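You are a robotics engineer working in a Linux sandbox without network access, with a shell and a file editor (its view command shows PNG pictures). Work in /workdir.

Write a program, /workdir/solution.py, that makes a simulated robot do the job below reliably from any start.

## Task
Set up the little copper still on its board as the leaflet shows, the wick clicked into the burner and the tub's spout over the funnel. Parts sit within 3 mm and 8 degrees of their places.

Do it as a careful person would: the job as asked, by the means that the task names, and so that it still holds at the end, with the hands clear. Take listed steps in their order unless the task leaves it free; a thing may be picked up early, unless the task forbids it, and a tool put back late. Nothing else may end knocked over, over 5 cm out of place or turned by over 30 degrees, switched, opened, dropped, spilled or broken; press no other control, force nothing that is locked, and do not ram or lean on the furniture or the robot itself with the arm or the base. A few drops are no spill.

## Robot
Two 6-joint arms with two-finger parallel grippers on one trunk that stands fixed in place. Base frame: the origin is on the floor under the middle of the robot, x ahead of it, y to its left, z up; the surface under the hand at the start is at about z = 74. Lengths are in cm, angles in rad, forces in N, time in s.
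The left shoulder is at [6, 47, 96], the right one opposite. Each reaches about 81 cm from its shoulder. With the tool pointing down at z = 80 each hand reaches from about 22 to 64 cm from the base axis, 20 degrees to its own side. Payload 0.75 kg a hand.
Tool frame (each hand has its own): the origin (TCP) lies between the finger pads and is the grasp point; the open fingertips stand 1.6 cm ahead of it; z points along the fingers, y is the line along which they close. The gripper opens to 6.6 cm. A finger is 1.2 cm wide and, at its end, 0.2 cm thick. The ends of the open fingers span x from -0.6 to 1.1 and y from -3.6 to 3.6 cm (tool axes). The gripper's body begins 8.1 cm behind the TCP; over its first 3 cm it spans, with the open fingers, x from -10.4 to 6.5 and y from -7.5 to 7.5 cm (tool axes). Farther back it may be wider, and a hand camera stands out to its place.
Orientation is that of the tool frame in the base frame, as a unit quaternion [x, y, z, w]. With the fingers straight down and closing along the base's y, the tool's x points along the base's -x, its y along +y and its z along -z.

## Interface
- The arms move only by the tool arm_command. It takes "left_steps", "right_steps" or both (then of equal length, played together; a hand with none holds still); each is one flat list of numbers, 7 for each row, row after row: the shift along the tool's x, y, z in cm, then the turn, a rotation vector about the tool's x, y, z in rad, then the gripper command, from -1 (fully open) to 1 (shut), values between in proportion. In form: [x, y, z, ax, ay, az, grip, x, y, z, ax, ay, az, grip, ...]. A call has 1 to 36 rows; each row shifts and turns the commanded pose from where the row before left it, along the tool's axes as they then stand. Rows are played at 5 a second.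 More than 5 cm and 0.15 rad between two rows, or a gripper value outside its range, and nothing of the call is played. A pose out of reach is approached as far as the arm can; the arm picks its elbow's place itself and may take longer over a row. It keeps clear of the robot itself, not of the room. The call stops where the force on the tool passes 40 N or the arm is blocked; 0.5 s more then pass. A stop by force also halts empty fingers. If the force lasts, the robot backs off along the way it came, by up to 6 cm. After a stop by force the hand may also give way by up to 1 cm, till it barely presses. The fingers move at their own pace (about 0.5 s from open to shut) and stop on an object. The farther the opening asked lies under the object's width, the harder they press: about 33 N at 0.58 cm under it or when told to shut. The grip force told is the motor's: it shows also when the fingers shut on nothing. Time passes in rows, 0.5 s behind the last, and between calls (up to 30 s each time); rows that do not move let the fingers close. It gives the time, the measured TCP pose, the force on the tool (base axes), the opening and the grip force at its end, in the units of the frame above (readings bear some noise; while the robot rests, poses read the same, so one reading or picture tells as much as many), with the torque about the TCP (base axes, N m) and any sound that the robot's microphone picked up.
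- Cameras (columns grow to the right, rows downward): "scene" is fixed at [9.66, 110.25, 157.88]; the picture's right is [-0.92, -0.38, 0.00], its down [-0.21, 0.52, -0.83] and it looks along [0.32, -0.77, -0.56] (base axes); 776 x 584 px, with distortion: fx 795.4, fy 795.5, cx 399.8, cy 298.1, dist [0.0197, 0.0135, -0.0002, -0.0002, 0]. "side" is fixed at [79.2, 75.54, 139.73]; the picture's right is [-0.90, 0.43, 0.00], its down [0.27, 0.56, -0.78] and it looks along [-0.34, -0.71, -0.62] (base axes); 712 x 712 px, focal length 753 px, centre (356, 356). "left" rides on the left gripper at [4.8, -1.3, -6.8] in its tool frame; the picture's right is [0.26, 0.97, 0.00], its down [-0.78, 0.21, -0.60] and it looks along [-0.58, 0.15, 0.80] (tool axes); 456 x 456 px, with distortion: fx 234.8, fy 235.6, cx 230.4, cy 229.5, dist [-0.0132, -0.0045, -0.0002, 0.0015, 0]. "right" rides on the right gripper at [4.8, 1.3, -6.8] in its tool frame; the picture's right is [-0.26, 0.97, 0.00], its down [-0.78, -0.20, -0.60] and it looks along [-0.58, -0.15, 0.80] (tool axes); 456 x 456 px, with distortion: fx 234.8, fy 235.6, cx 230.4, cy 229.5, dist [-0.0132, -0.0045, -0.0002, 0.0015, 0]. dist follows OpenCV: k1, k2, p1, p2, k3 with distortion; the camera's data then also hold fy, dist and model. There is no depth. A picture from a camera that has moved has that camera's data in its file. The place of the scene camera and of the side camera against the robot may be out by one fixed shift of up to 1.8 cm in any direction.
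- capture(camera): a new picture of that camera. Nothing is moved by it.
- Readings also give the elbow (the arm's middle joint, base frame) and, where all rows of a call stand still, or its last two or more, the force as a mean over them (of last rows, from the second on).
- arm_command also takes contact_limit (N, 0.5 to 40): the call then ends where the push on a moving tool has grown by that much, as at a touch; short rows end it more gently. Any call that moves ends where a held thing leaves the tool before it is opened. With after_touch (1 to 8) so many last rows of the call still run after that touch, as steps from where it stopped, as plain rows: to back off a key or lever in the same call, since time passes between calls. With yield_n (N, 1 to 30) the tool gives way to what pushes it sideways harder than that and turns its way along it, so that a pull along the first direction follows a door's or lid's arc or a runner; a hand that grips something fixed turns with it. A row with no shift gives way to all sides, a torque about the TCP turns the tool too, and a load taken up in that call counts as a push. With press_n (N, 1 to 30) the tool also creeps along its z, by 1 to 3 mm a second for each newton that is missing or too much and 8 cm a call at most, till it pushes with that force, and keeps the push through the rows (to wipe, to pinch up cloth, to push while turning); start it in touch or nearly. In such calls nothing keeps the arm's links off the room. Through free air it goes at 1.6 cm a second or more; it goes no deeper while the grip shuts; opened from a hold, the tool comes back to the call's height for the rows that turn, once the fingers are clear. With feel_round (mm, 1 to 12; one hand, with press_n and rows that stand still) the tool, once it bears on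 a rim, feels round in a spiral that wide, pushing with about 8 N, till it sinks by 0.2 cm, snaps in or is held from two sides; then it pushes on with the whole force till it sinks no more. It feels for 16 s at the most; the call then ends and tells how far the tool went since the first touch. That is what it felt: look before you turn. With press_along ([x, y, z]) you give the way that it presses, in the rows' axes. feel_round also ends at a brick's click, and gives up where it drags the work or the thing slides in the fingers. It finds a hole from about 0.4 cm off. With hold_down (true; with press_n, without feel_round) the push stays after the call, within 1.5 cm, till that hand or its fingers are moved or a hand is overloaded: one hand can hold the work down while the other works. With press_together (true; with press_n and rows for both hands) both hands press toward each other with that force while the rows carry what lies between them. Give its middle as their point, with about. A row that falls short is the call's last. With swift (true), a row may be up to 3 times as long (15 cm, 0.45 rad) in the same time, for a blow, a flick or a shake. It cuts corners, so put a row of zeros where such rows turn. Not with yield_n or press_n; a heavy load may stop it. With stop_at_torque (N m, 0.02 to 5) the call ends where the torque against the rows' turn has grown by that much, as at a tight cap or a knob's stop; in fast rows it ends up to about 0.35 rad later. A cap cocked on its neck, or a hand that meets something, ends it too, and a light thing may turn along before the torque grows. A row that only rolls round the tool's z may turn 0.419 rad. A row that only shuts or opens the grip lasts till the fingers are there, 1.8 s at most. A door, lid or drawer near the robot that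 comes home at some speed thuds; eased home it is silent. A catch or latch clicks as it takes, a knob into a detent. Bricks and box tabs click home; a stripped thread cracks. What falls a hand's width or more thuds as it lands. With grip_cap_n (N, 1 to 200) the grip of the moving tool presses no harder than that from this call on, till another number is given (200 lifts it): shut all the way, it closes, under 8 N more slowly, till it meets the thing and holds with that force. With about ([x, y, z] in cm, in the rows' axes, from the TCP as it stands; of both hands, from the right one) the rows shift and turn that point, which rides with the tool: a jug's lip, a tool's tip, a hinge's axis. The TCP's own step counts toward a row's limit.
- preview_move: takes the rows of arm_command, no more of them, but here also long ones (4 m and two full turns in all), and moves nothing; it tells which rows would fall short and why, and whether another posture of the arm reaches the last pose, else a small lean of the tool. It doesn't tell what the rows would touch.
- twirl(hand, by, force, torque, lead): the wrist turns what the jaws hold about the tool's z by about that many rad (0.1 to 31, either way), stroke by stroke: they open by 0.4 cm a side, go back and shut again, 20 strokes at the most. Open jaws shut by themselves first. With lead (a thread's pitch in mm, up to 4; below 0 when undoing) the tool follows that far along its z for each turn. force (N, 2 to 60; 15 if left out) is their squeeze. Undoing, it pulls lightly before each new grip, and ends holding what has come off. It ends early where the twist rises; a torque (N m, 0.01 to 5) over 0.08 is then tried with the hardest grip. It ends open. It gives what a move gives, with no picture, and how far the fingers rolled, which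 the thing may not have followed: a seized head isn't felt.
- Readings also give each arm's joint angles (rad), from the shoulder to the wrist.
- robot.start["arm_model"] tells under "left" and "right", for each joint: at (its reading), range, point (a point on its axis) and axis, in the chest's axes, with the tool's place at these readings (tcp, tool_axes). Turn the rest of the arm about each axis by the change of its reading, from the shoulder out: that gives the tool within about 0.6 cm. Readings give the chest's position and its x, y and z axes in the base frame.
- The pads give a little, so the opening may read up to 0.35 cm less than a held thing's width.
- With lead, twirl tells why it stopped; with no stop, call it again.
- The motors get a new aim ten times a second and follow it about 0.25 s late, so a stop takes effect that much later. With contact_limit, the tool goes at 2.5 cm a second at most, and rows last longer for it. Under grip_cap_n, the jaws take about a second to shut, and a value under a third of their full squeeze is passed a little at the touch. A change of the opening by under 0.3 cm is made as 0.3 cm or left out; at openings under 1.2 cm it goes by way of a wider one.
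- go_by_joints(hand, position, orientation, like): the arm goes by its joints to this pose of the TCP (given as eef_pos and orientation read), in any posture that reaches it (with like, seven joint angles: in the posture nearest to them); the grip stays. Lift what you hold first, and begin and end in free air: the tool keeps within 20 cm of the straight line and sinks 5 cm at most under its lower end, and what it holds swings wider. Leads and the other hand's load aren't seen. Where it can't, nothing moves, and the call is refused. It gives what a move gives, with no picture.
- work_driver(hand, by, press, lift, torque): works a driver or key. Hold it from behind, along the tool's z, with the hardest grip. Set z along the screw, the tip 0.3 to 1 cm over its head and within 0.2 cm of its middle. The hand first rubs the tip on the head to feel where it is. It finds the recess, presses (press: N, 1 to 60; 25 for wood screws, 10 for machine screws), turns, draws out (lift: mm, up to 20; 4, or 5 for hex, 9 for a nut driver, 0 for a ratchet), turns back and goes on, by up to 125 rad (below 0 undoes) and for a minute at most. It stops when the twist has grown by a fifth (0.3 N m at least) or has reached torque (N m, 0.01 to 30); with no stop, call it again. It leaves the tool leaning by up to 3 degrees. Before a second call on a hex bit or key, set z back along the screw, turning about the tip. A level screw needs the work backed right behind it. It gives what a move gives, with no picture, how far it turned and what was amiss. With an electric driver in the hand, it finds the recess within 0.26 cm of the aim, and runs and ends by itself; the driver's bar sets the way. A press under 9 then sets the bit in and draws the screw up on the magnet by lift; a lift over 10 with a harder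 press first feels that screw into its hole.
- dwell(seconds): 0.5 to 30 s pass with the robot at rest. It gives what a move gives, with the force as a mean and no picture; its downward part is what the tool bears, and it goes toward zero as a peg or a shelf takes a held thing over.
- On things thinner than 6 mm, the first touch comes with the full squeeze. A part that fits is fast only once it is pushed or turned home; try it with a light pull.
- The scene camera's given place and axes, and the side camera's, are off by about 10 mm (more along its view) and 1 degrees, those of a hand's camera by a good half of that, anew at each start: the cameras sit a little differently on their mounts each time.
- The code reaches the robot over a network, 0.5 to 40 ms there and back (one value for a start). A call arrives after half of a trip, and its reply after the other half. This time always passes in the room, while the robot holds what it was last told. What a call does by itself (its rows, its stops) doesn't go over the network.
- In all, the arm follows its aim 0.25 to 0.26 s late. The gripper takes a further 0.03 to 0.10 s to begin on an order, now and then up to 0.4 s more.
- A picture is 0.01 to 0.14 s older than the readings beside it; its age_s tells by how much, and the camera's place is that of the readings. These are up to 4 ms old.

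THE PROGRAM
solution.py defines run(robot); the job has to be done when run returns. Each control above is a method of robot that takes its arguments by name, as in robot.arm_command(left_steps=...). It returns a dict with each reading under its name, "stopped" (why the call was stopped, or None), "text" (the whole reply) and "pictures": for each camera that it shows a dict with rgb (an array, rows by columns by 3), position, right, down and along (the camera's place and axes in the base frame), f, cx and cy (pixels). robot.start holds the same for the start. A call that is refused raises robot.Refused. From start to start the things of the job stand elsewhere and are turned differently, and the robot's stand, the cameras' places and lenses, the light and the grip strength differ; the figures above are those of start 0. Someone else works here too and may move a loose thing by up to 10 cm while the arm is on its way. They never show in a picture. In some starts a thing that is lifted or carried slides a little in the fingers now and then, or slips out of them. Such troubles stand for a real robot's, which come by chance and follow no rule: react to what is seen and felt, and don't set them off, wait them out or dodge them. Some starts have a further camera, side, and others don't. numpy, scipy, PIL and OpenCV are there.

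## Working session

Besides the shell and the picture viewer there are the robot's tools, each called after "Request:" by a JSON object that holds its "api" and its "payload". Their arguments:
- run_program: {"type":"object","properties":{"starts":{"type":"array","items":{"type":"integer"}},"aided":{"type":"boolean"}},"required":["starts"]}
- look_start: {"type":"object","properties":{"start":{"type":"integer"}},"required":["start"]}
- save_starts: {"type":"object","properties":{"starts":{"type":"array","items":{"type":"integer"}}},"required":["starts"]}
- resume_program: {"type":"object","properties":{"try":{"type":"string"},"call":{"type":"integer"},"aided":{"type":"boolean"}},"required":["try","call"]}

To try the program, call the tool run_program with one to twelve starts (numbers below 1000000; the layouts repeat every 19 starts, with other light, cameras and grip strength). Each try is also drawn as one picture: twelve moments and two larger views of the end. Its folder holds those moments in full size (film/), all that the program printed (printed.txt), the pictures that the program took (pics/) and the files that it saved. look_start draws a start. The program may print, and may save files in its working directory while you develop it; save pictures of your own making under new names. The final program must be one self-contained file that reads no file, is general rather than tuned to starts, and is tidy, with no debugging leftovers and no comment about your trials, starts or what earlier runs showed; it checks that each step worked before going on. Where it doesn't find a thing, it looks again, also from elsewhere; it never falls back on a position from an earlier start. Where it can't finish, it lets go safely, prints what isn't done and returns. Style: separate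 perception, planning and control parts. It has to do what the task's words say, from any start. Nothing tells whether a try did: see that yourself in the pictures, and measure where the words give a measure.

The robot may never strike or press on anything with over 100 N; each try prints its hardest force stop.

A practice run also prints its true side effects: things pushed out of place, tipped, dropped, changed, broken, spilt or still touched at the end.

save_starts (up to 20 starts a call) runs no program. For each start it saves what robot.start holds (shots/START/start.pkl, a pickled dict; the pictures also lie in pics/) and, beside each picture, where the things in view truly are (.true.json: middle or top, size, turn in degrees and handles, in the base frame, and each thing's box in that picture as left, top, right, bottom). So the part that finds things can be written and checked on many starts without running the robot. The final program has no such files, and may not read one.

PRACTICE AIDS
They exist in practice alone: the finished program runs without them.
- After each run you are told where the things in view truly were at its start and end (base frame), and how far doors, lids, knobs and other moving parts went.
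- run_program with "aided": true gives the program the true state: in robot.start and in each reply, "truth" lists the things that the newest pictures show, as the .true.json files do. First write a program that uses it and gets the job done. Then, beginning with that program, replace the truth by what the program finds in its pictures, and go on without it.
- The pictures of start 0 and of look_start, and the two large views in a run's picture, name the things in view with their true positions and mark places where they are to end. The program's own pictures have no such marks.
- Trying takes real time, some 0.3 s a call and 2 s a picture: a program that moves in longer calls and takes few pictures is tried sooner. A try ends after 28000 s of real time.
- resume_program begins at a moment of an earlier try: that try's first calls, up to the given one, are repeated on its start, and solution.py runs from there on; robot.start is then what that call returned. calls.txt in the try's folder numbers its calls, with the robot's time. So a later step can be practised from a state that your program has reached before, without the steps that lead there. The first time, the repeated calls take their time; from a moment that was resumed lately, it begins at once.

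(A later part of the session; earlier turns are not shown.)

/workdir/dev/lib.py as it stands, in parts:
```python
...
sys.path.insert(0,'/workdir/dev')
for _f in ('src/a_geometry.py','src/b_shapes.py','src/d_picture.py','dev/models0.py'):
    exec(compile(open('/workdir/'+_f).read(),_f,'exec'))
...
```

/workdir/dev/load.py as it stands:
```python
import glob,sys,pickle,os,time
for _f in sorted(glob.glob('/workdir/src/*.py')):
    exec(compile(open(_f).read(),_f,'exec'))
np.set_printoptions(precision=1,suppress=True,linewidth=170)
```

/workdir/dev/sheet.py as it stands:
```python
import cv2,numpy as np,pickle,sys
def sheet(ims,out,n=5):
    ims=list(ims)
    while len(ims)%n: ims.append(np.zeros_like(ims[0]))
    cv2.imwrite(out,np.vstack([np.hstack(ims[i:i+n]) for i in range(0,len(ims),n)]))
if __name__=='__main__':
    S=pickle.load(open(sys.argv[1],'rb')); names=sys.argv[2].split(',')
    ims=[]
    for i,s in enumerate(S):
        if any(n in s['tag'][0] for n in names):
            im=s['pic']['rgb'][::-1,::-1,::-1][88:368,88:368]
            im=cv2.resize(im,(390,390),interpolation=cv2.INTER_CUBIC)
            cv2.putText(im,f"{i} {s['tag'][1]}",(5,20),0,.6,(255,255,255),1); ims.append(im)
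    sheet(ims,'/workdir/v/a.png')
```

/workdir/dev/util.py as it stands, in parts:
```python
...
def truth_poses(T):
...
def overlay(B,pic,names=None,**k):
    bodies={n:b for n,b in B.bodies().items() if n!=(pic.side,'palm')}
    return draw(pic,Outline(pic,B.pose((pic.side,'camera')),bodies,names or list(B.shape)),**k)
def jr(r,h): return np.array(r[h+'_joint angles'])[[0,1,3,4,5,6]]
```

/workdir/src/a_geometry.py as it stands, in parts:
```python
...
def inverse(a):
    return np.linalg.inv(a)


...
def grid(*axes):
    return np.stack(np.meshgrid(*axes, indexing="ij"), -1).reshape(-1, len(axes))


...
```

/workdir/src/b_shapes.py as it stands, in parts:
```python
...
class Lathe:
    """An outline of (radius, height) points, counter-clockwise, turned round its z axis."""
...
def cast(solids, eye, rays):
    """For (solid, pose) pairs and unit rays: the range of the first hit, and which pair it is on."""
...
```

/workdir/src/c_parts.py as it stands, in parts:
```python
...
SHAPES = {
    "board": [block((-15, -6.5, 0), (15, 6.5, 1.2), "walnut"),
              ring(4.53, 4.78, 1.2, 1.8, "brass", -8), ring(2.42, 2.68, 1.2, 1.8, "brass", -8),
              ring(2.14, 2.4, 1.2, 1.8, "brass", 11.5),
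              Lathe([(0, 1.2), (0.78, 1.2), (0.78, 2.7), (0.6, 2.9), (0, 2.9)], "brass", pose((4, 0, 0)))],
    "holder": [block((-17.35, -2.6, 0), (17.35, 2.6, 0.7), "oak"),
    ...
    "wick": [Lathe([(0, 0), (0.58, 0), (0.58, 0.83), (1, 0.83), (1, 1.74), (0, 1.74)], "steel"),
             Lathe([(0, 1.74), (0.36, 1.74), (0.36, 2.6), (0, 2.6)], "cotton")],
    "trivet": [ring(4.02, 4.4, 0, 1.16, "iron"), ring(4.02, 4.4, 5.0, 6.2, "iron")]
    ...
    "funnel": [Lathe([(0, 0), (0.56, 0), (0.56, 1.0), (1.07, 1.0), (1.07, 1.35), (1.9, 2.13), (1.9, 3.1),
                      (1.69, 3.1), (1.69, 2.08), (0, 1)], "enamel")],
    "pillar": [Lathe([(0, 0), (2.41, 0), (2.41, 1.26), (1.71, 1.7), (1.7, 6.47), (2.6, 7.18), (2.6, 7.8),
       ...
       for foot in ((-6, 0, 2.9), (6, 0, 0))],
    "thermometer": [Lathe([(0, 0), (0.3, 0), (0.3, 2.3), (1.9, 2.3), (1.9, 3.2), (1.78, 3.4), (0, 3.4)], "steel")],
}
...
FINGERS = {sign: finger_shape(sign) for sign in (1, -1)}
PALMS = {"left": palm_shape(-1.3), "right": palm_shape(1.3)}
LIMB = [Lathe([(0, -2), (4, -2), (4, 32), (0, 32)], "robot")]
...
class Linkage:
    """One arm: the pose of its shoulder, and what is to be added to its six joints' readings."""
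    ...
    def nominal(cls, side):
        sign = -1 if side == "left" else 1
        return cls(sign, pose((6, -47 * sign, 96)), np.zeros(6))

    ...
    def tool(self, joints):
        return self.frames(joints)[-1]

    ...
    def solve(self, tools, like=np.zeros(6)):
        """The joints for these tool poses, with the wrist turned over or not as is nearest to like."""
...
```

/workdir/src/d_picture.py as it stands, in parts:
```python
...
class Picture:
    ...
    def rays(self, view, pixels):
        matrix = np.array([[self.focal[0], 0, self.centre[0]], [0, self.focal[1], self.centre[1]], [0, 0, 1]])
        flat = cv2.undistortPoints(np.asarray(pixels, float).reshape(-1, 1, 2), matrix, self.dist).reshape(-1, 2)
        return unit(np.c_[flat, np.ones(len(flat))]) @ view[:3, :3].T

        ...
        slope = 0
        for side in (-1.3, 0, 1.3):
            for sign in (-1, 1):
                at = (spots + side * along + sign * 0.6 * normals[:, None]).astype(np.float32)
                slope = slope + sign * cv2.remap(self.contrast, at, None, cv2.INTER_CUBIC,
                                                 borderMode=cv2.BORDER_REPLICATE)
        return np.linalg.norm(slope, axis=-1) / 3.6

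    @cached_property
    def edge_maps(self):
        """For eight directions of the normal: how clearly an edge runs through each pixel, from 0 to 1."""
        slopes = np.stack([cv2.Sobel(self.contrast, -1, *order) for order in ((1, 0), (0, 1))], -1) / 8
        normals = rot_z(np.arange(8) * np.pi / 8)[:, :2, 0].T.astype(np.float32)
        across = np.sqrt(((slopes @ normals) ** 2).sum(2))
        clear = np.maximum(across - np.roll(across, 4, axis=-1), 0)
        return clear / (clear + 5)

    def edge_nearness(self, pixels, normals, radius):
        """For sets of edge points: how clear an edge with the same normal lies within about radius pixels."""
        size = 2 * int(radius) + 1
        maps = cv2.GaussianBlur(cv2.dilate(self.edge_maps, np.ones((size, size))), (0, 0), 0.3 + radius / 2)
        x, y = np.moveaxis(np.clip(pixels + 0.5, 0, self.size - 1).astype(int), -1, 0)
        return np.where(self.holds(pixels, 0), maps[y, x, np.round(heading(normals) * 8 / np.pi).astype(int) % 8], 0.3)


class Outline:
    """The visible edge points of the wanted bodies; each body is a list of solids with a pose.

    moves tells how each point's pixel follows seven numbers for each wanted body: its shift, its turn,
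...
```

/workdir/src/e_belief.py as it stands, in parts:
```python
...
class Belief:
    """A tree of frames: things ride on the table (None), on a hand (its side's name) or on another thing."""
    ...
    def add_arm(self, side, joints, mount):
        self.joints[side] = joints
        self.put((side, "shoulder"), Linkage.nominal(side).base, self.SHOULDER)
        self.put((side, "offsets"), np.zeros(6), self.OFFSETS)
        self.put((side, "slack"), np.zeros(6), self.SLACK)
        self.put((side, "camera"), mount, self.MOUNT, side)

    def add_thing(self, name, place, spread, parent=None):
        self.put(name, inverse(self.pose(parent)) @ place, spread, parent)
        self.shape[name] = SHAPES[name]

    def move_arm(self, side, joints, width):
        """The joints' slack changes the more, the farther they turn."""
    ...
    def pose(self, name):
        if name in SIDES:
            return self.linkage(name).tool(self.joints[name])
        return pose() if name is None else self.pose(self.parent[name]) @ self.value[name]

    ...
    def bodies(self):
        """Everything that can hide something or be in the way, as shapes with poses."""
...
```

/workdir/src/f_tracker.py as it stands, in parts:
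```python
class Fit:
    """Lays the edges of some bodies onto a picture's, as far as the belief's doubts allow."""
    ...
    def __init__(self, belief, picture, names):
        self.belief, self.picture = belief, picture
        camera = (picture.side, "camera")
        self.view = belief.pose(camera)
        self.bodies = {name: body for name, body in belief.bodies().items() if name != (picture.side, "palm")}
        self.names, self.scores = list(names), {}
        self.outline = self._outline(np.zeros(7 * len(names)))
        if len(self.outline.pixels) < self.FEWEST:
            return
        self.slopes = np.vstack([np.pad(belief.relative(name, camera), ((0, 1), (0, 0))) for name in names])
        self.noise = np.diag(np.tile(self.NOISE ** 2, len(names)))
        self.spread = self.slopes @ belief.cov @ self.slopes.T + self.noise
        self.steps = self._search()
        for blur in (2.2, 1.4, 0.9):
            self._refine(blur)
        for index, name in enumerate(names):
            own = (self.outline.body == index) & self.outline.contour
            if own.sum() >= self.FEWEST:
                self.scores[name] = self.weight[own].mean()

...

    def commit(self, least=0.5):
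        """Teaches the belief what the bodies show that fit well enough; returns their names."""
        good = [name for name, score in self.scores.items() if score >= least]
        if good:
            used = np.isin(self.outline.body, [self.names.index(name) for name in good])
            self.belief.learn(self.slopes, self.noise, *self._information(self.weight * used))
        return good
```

View /workdir/v/a.png

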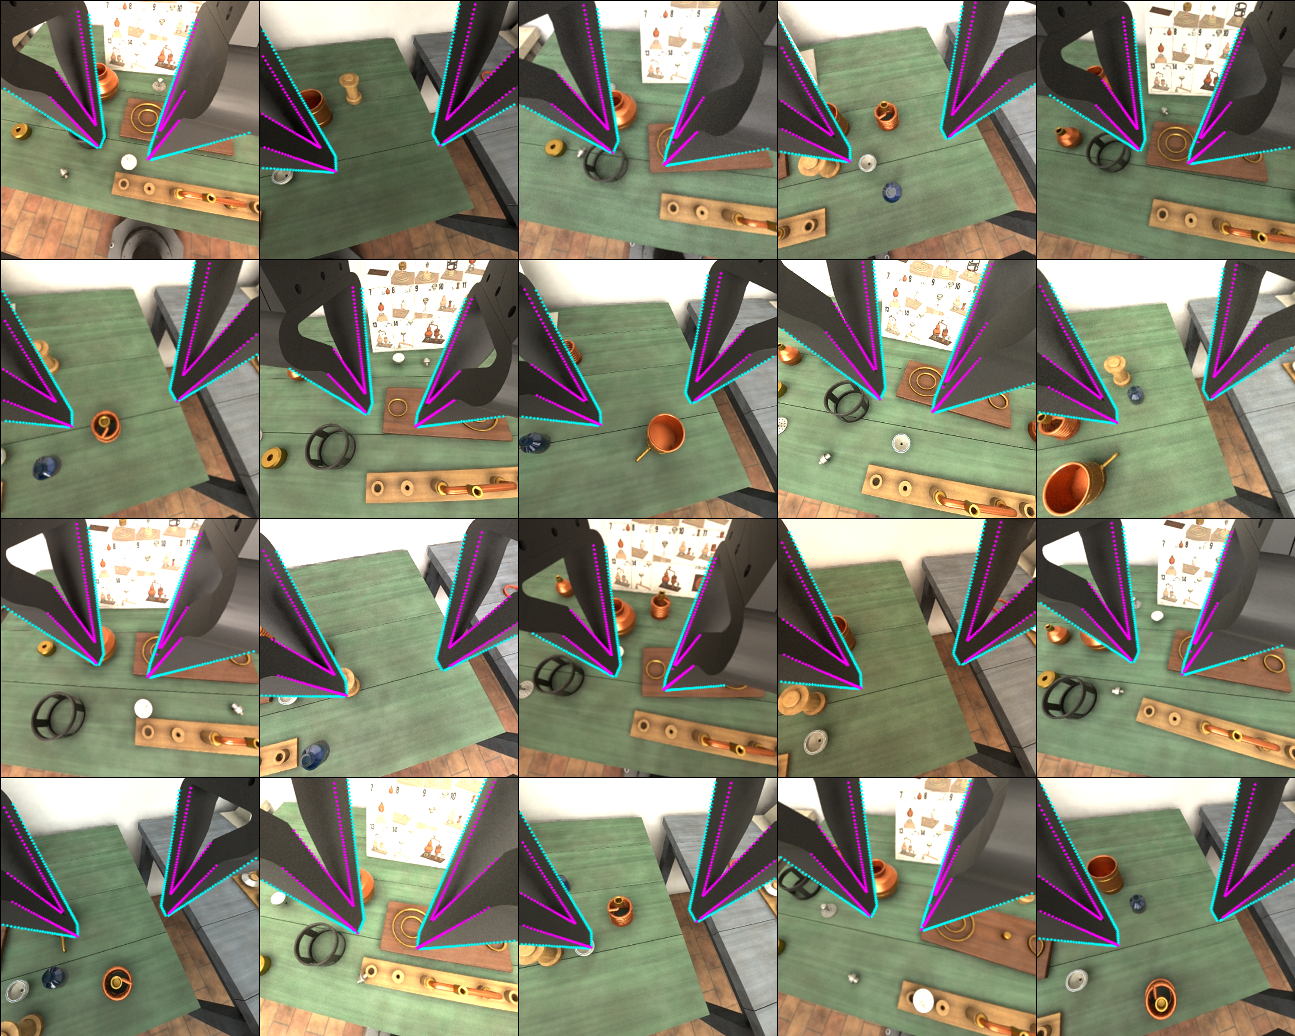

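```bash
cd /workdir; sed -i 's|self.scores\[name\] = self.weight\[own\].mean()|self.scores[name] = self.weight[own].mean() / 0.8|; s/def commit(self, least=0.5)/def commit(self, least=0.6)/' src/f_tracker.py
cat >> dev/util.py <<'E'
def load_survey(path):
    D=pickle.load(open(path,'rb')); st=D['start']; B=Belief(); M={}
    for h in SIDES:
        M[h]=inverse(Linkage.nominal(h).tool(jr(st,h)))@Picture(h,st['pictures'][h]).told; B.add_arm(h,jr(st,h),M[h]); B.move_arm(h,jr(st,h),6.6)
    for s in D['shots']:
        h=s['side']; s['P']=Picture(h,s['pic']); s['joints'][h]=Linkage.nominal(h).solve(s['P'].told@inverse(M[h]),s['joints'][h])
    def at(s):
        for h in SIDES: B.move_arm(h,s['joints'][h],s['width'][h])
    for s in D['shots'][1:]+D['shots'][:1]:
        at(s); h=s['side']; f=Fit(B,s['P'],[(h,1),(h,-1)])
        if min(f.scores.values())>.85: f.commit()
    T={}
    for s in [st]+D['shots']: T.update(truth_poses(s['truth']))
    return D,B,at,T
E
cat > dev/t2.py <<'E'
exec(open('/workdir/dev/util.py').read())
ims=[];out=[];SC={}
for k in range(19,29):
    D,B,at,T=load_survey(f'/workdir/runs/016_start{k}/survey.pkl')
    for n,p in T.items(): B.add_thing(n,p,(.04,.04,.01,.002,.002,.005) if n!='leaflet' else (.3,.3,.1,.01,.01,.01))
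    t0=time.time(); line=''
    for rep in range(2):
      for i in (1,0,2,3,5,4,6,7):
        s=D['shots'][i]; at(s); f=Fit(B,s['P'],[n for n in T if n not in('wick','leaflet')]); f.commit()
        line+=' %.2f'%np.mean(list(f.scores.values()))
        if rep:
            for n,v in f.scores.items(): SC.setdefault(n,[]).append(v)
            out.append((k,i,s['side'],s['pic'],B.pose((s['side'],'camera')),{n:b[1] for n,b in B.bodies().items()}))
            if k in(21,27) and i in (0,1,5): ims.append(overlay(B,s['P'],list(T),zoom=.95,r=8))
    print(k,line,round(time.time()-t0,1))
for n,v in SC.items(): print(n,len(v),np.percentile(v,[0,5,25,50,90])*100)
pickle.dump(out,open('/workdir/dev/lab.pkl','wb'))
sheet(ims,'/workdir/v/a.png',3)
E
python dev/t2.py
```

```text
19  0.93 0.90 0.90 0.90 0.95 0.96 0.91 0.93 0.94 0.91 0.90 0.90 0.95 0.96 0.91 0.93 2.8
20  0.91 0.88 0.86 0.90 0.95 0.93 0.90 0.93 0.91 0.88 0.85 0.91 0.95 0.94 0.90 0.93 2.8
21  0.93 0.88 0.88 0.88 0.93 0.88 0.82 0.92 0.93 0.88 0.87 0.87 0.94 0.88 0.83 0.92 2.7
22  0.94 0.90 0.86 0.90 0.96 0.95 0.94 0.93 0.94 0.91 0.85 0.91 0.96 0.95 0.94 0.93 2.6
23  0.96 0.93 0.93 0.90 0.93 0.91 0.85 0.90 0.96 0.93 0.94 0.90 0.92 0.92 0.84 0.91 2.7
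24  0.94 0.88 0.90 0.87 0.95 0.96 0.93 0.94 0.93 0.90 0.91 0.87 0.95 0.96 0.94 0.94 2.6
25  0.90 0.88 0.87 0.88 0.95 0.93 0.93 0.93 0.90 0.89 0.87 0.88 0.96 0.93 0.92 0.94 2.6
26  0.91 0.89 0.90 0.87 0.95 0.92 0.89 0.89 0.91 0.89 0.90 0.86 0.96 0.92 0.89 0.89 2.5
27  0.93 0.92 0.92 0.91 0.96 0.95 0.95 0.93 0.94 0.92 0.92 0.92 0.96 0.95 0.95 0.93 2.5
28  0.90 0.88 0.89 0.86 0.95 0.92 0.89 0.92 0.92 0.88 0.89 0.87 0.95 0.92 0.89 0.92 2.7
board 49 [86.3 87.8 91.4 93.9 97.4]
burner 17 [76.2 81.3 85.8 90.1 96.2]
trivet 24 [73.6 77.6 82.5 86.1 90.6]
boiler 35 [83.2 85.  88.  89.8 94.6]
sieve 21 [87.2 87.3 89.3 90.6 97.6]
pipe 20 [91.4 92.2 93.8 95.9 97.3]
thermometer 24 [61.  69.8 80.6 85.9 97.8]
holder 27 [89.6 90.7 93.7 94.5 96.8]
helmet 28 [84.2 86.4 91.  93.2 95. ]
coil 31 [68.2 83.7 91.  93.4 95.5]
flask 27 [83.7 86.6 89.4 92.4 95.5]
tub 33 [85.8 88.2 92.7 94.3 96.4]
funnel 19 [ 85.6  93.3  95.9  97.1 100.9]
pillar 27 [87.  87.5 89.6 91.1 96.1]
```

View /workdir/v/a.png

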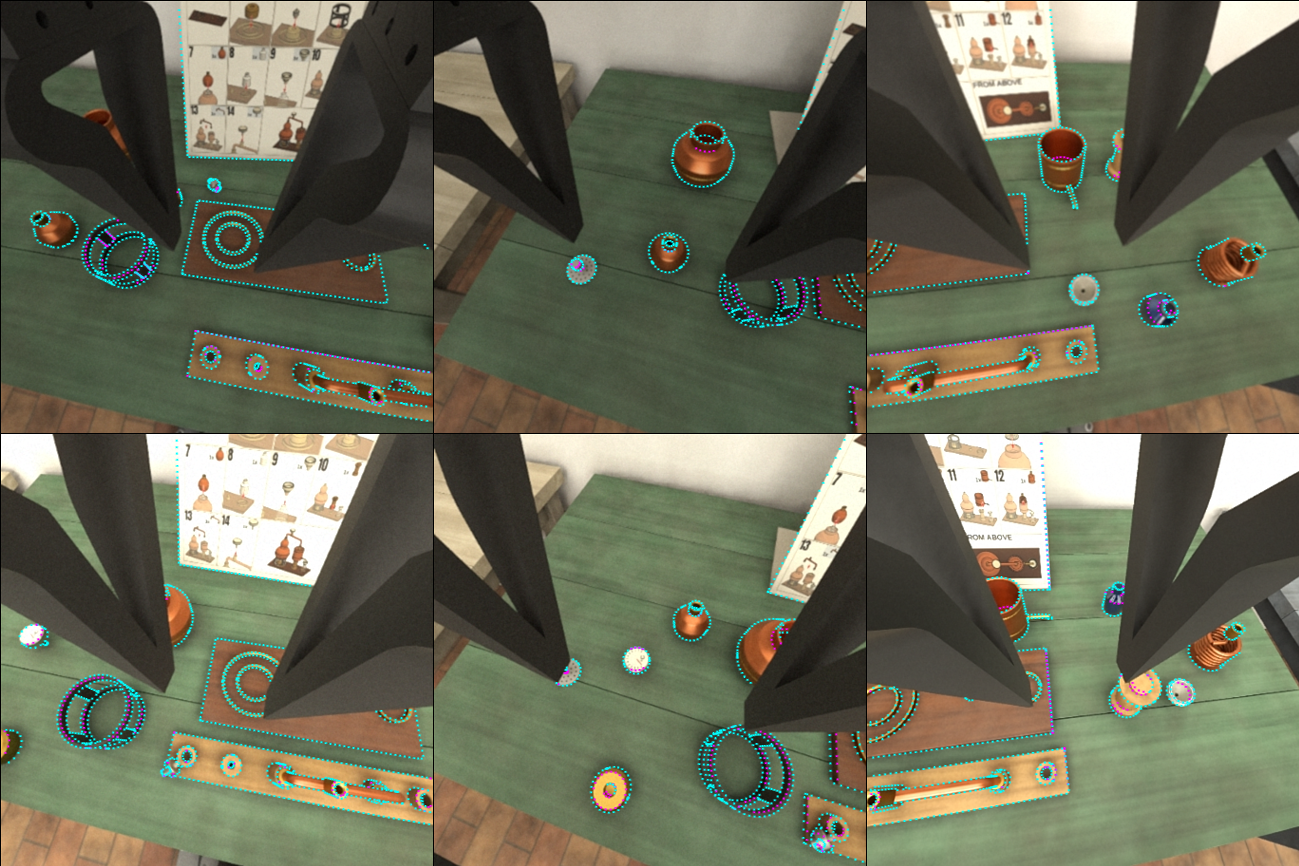

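```bash
cd /workdir; cat > dev/t3.py <<'E'
exec(open('/workdir/dev/util.py').read())
L=pickle.load(open('/workdir/dev/lab.pkl','rb')); X={}; tabs=[]
def shape_of(n):
    if n in SHAPES: return SHAPES[n]
    return FINGERS[n[1]] if n[1] in(1,-1) else PALMS[n[0]] if n[1]=='palm' else LIMB
for k,i,h,d,view,P in L:
    pic=Picture(h,d); px=grid(np.arange(1,456,2),np.arange(1,456,2)); rays=pic.rays(view,px)
    sol=[(s,p@s.place) for n,p in P.items() if n!=(h,'palm') for s in shape_of(n)]; key=[(n if n in SHAPES else 'robot')+':'+s.paint for n,p in P.items() if n!=(h,'palm') for s in shape_of(n)]
    dep,wh=cast(sol,view[:3,3],rays); t=(74-view[2,3])/np.minimum(rays[:,2],-1e-3); g=view[:3,3]+t[:,None]*rays
    keys=sorted(set(key))+['table','none']; lab=np.array([keys.index(c) for c in key]+[len(keys)-1])[wh]
    lab[(wh<0)&(g[:,0]>27)&(g[:,0]<72)&(g[:,1]>-45)&(g[:,1]<65)]=len(keys)-2
    im=lab.reshape(228,228).astype(np.uint8); pure=(cv2.erode(im,np.ones((2,2)))==cv2.dilate(im,np.ones((2,2)))).ravel()
    rgb=cv2.GaussianBlur(pic.rgb.astype(np.float32),(0,0),.7)[px[:,1],px[:,0]]; tab=np.median(rgb[lab==len(keys)-2],0); tabs.append((k,i,tab))
    for j,c in enumerate(keys[:-1]):
        v=rgb[(lab==j)&pure]; v=v[::max(1,len(v)//400)]; X.setdefault(c,[]).append(np.c_[v,np.tile(tab,(len(v),1))])
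X={c:np.vstack(v) for c,v in X.items()}; pickle.dump(X,open('/workdir/dev/col.pkl','wb'))
for k in range(19,29): print(k,*[t[2].astype(int) for t in tabs if t[0]==k])
ims=[]
for c,v in X.items():
    l=np.log(v[:,:3]+12)-np.log(v[:,3:]+12); u=l[:,0]-l[:,1]; w=l[:,2]-l[:,1]; y=l.mean(1)
    im=np.full((200,256,3),255,np.uint8)
    for (a,b,oy) in ((u,w,0),(u,y*.4,100)):
        cv2.line(im,(60,oy),(60,oy+100),(200,200,200)); cv2.line(im,(0,oy+50),(256,oy+50),(200,200,200))
        im[np.clip(oy+50-b*70,oy,oy+99).astype(int),np.clip(60+a*130,0,255).astype(int)]=v[:,2::-1]*.8
    cv2.putText(im,c,(100,14),0,.45,(0,0,0)); im[:,0]=0; im[0]=0; ims.append(im)
sheet(ims,'/workdir/v/a.png',5)
E
python dev/t3.py
```

```text
19 [ 97 103  76] [90 98 72] [75 83 60] [105 115  84] [72 80 59] [56 62 46] [57 65 47] [71 81 59]
20 [ 90 104  82] [ 90 105  83] [82 95 75] [105 122  97] [ 98 110  84] [ 89 100  77] [83 93 71] [107 121  92]
21 [73 85 64] [71 82 62] [67 79 59] [72 84 63] [100 112  83] [82 91 68] [ 89 100  74] [ 94 106  78]
22 [ 91 104  78] [79 89 67] [78 89 67] [ 89 101  76] [ 93 106  80] [79 90 68] [78 91 68] [ 88 102  77]
23 [108 125  93] [100 115  86] [111 129  95] [108 125  93] [119 138 102] [102 116  86] [105 121  89] [116 134  99]
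24 [ 93 103  79] [87 96 74] [83 92 70] [88 98 75] [110 123  96] [102 114  90] [77 87 68] [109 122  95]
25 [78 86 63] [70 77 56] [75 83 60] [75 83 60] [110 115  80] [79 83 57] [88 94 64] [ 97 104  71]
26 [ 91 106  81] [81 94 72] [ 91 107  81] [104 122  94] [ 93 110  86] [70 83 64] [79 94 72] [ 95 114  87]
27 [123 140 104] [103 119  88] [119 138 102] [127 146 108] [130 148 112] [ 94 108  81] [105 122  91] [119 138 103]
28 [ 90 104  78] [81 93 70] [82 95 71] [81 94 70] [ 96 110  83] [80 90 69] [85 98 74] [85 96 73]
```

View /workdir/v/a.png

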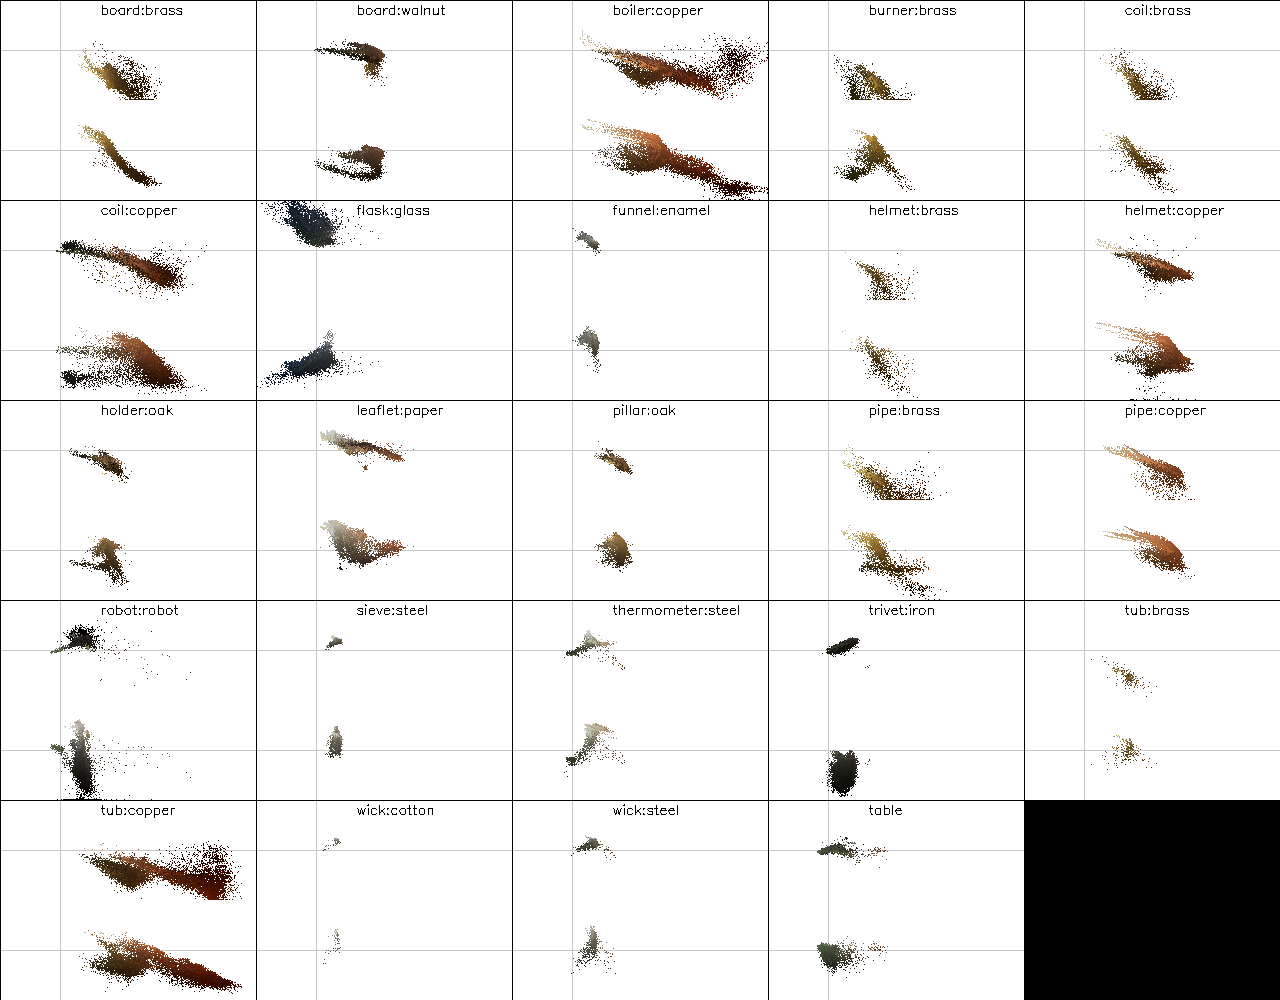

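```bash
cd /workdir; python - <<'E'
s=open('src/d_picture.py').read()
s=s.replace('''    @cached_property
    def edge_maps(self):''','''    @cached_property
    def tints(self):
        """At half size: each pixel's redness, blueness and brightness, as logarithms against the table's."""
        logs = np.log(cv2.resize(self.rgb.astype(np.float32), None, fx=0.5, fy=0.5, interpolation=cv2.INTER_AREA) + 12)
        tints = logs @ np.array([[1, 0, 1 / 3], [-1, -1, 1 / 3], [0, 1, 1 / 3]], np.float32)
        green = -cv2.blur(tints[..., :2], (5, 5)).max(-1)
        return tints - np.median(tints[green >= np.percentile(green, 85)], axis=0)

    @cached_property
    def paints(self):
        """At half size: the log-likelihood of each paint at each pixel."""
        result = {}
        for paint, clusters in PAINTS.items():
            density = sum((1 + (((self.tints - row[:3]) / row[3:]) ** 2).sum(-1) / 8) ** -5.5 / np.prod(row[3:])
                          for row in np.array(clusters, np.float32))
            result[paint] = np.log(density / len(clusters) + 0.02)
        return result

    @cached_property
    def edge_maps(self):''')
open('src/d_picture.py','w').write(s)
s=open('src/c_parts.py').read()
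s=s.replace('''(1.78, 3.4), (0, 3.4)], "steel")],''','''(1.78, 3.4), (0, 3.4)], "steel"),
                    Lathe([(0, 3.4), (1.6, 3.4), (1.6, 3.42), (0, 3.42)], "white", rims=False, flanks=False)],''')
s=s.replace('"cotton"','"white"').replace('"paper"','"white"').replace('"enamel"','"steel"')
open('src/c_parts.py','w').write(s)
E
cat > dev/t4.py <<'E'
exec(open('/workdir/dev/util.py').read())
L=pickle.load(open('/workdir/dev/lab.pkl','rb')); X={}; G={}
def shape_of(n):
    if n in SHAPES: return SHAPES[n]
    return FINGERS[n[1]] if n[1] in(1,-1) else PALMS[n[0]] if n[1]=='palm' else LIMB
for k,i,h,d,view,P in L:
    pic=Picture(h,d); px=grid(np.arange(228),np.arange(228)); rays=pic.rays(view,2*px+.5)
    sol=[(s,p@s.place) for n,p in P.items() if n!=(h,'palm') for s in shape_of(n)]; key=[s.paint for s,_ in sol]
    dep,wh=cast(sol,view[:3,3],rays); t=(74-view[2,3])/np.minimum(rays[:,2],-1e-3); g=view[:3,3]+t[:,None]*rays
    keys=sorted(set(key))+['table','none']; lab=np.array([keys.index(c) for c in key]+[len(keys)-1])[wh]
    lab[(wh<0)&(g[:,0]>29)&(g[:,0]<68)&(g[:,1]>-42)&(g[:,1]<60)]=len(keys)-2
    im=lab.reshape(228,228).astype(np.uint8); pure=(cv2.erode(im,np.ones((2,2)))==cv2.dilate(im,np.ones((2,2)))).ravel()
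    f=pic.tints[px[:,1],px[:,0]]
    for j,c in enumerate(keys[:-1]):
        v=f[(lab==j)&pure]; X.setdefault(c,[]).append(v[::max(1,len(v)//400)])
    gr=cv2.erode(((np.abs(f[:,:2]).max(1)<.07)&(np.abs(f[:,2])<.5)).reshape(228,228).astype(np.uint8),np.ones((5,5))).ravel()>0
    G.setdefault(k,[]).append(g[gr,:2])
for k,g in G.items():
    g=np.vstack(g); print(k,np.percentile(g,[.02,99.98],axis=0).T.ravel())
rng=np.random.default_rng(0)
for c,v in X.items():
    v=np.vstack(v).astype(float); n={'copper':3,'brass':2,'steel':2,'table':2,'white':2,'glass':1,'oak':1,'walnut':1,'iron':1,'robot':1}[c]; best=None
    for tr in range(6):
        m=v[rng.choice(len(v),n)]; s=np.tile(v.std(0),(n,1))
        for it in range(40):
            d2=(((v[:,None]-m)/s)**2).sum(-1); p=(1+d2/8)**-5.5/s.prod(1); r=p/(p.sum(1,keepdims=True)+.02); w=r*11/(8+d2)
            m=(w.T@v)/w.sum(0)[:,None]; s=np.sqrt(np.einsum('nk,nkd->kd',w,(v[:,None]-m)**2)/r.sum(0)[:,None]+np.array([.015,.015,.08])**2)
        ll=np.log(p.mean(1)+.02).mean()
        if best is None or ll>best[0]: best=(ll,m,s,r.mean(0))
    print(f'    "{c}":',[tuple(np.r_[a,b].round(2).tolist()) for a,b in zip(*best[1:3])],',  #',len(v),best[3].round(2).tolist())
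E
python dev/t4.py
```

```text
19 [ 28.5  95.2 -59.   68.9]
20 [ 23.5  90.8 -63.9  64. ]
21 [ 23.4  90.8 -59.   68.8]
22 [ 23.4  90.4 -63.9  63.9]
23 [ 23.4  90.4 -54.   73.7]
24 [ 23.3  90.6 -63.9  64.1]
25 [ 23.4  90.6 -54.   73.7]
26 [ 23.4  90.4 -54.1  73.7]
27 [ 23.4  90.6 -54.1  73.7]
28 [ 23.5  90.7 -63.8  63.9]
    "brass": [(0.49, -0.58, -0.7, 0.12, 0.15, 0.3), (0.39, -0.42, 0.06, 0.04, 0.08, 0.23)] ,  # 14942 [0.36, 0.64]
    "copper": [(0.55, -0.2, -0.11, 0.11, 0.09, 0.41), (0.71, -0.28, -0.19, 0.04, 0.04, 0.21), (0.87, -0.4, -0.82, 0.24, 0.11, 0.27)] ,  # 37641 [0.28, 0.37, 0.35]
    "glass": [(0.02, 0.33, -0.48, 0.09, 0.13, 0.26)] ,  # 7144 [1.0]
    "iron": [(0.16, 0.09, -0.73, 0.04, 0.04, 0.31)] ,  # 10352 [1.0]
    "oak": [(0.4, -0.17, 0.11, 0.03, 0.04, 0.21)] ,  # 21991 [1.0]
    "robot": [(0.19, 0.16, -0.62, 0.02, 0.03, 0.32)] ,  # 32506 [0.99]
    "steel": [(0.18, 0.15, 0.44, 0.03, 0.03, 0.17), (0.19, 0.1, 0.17, 0.03, 0.04, 0.2)] ,  # 7741 [0.51, 0.48]
    "walnut": [(0.47, -0.02, -0.2, 0.04, 0.04, 0.14)] ,  # 22781 [0.98]
    "white": [(0.31, 0.06, 0.2, 0.09, 0.05, 0.32), (0.17, 0.16, 0.77, 0.03, 0.04, 0.14)] ,  # 28022 [0.27, 0.73]
    "table": [(0.01, 0.0, -0.03, 0.03, 0.02, 0.11), (0.03, 0.02, -0.09, 0.03, 0.02, 0.14)] ,  # 32721 [0.54, 0.46]
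```

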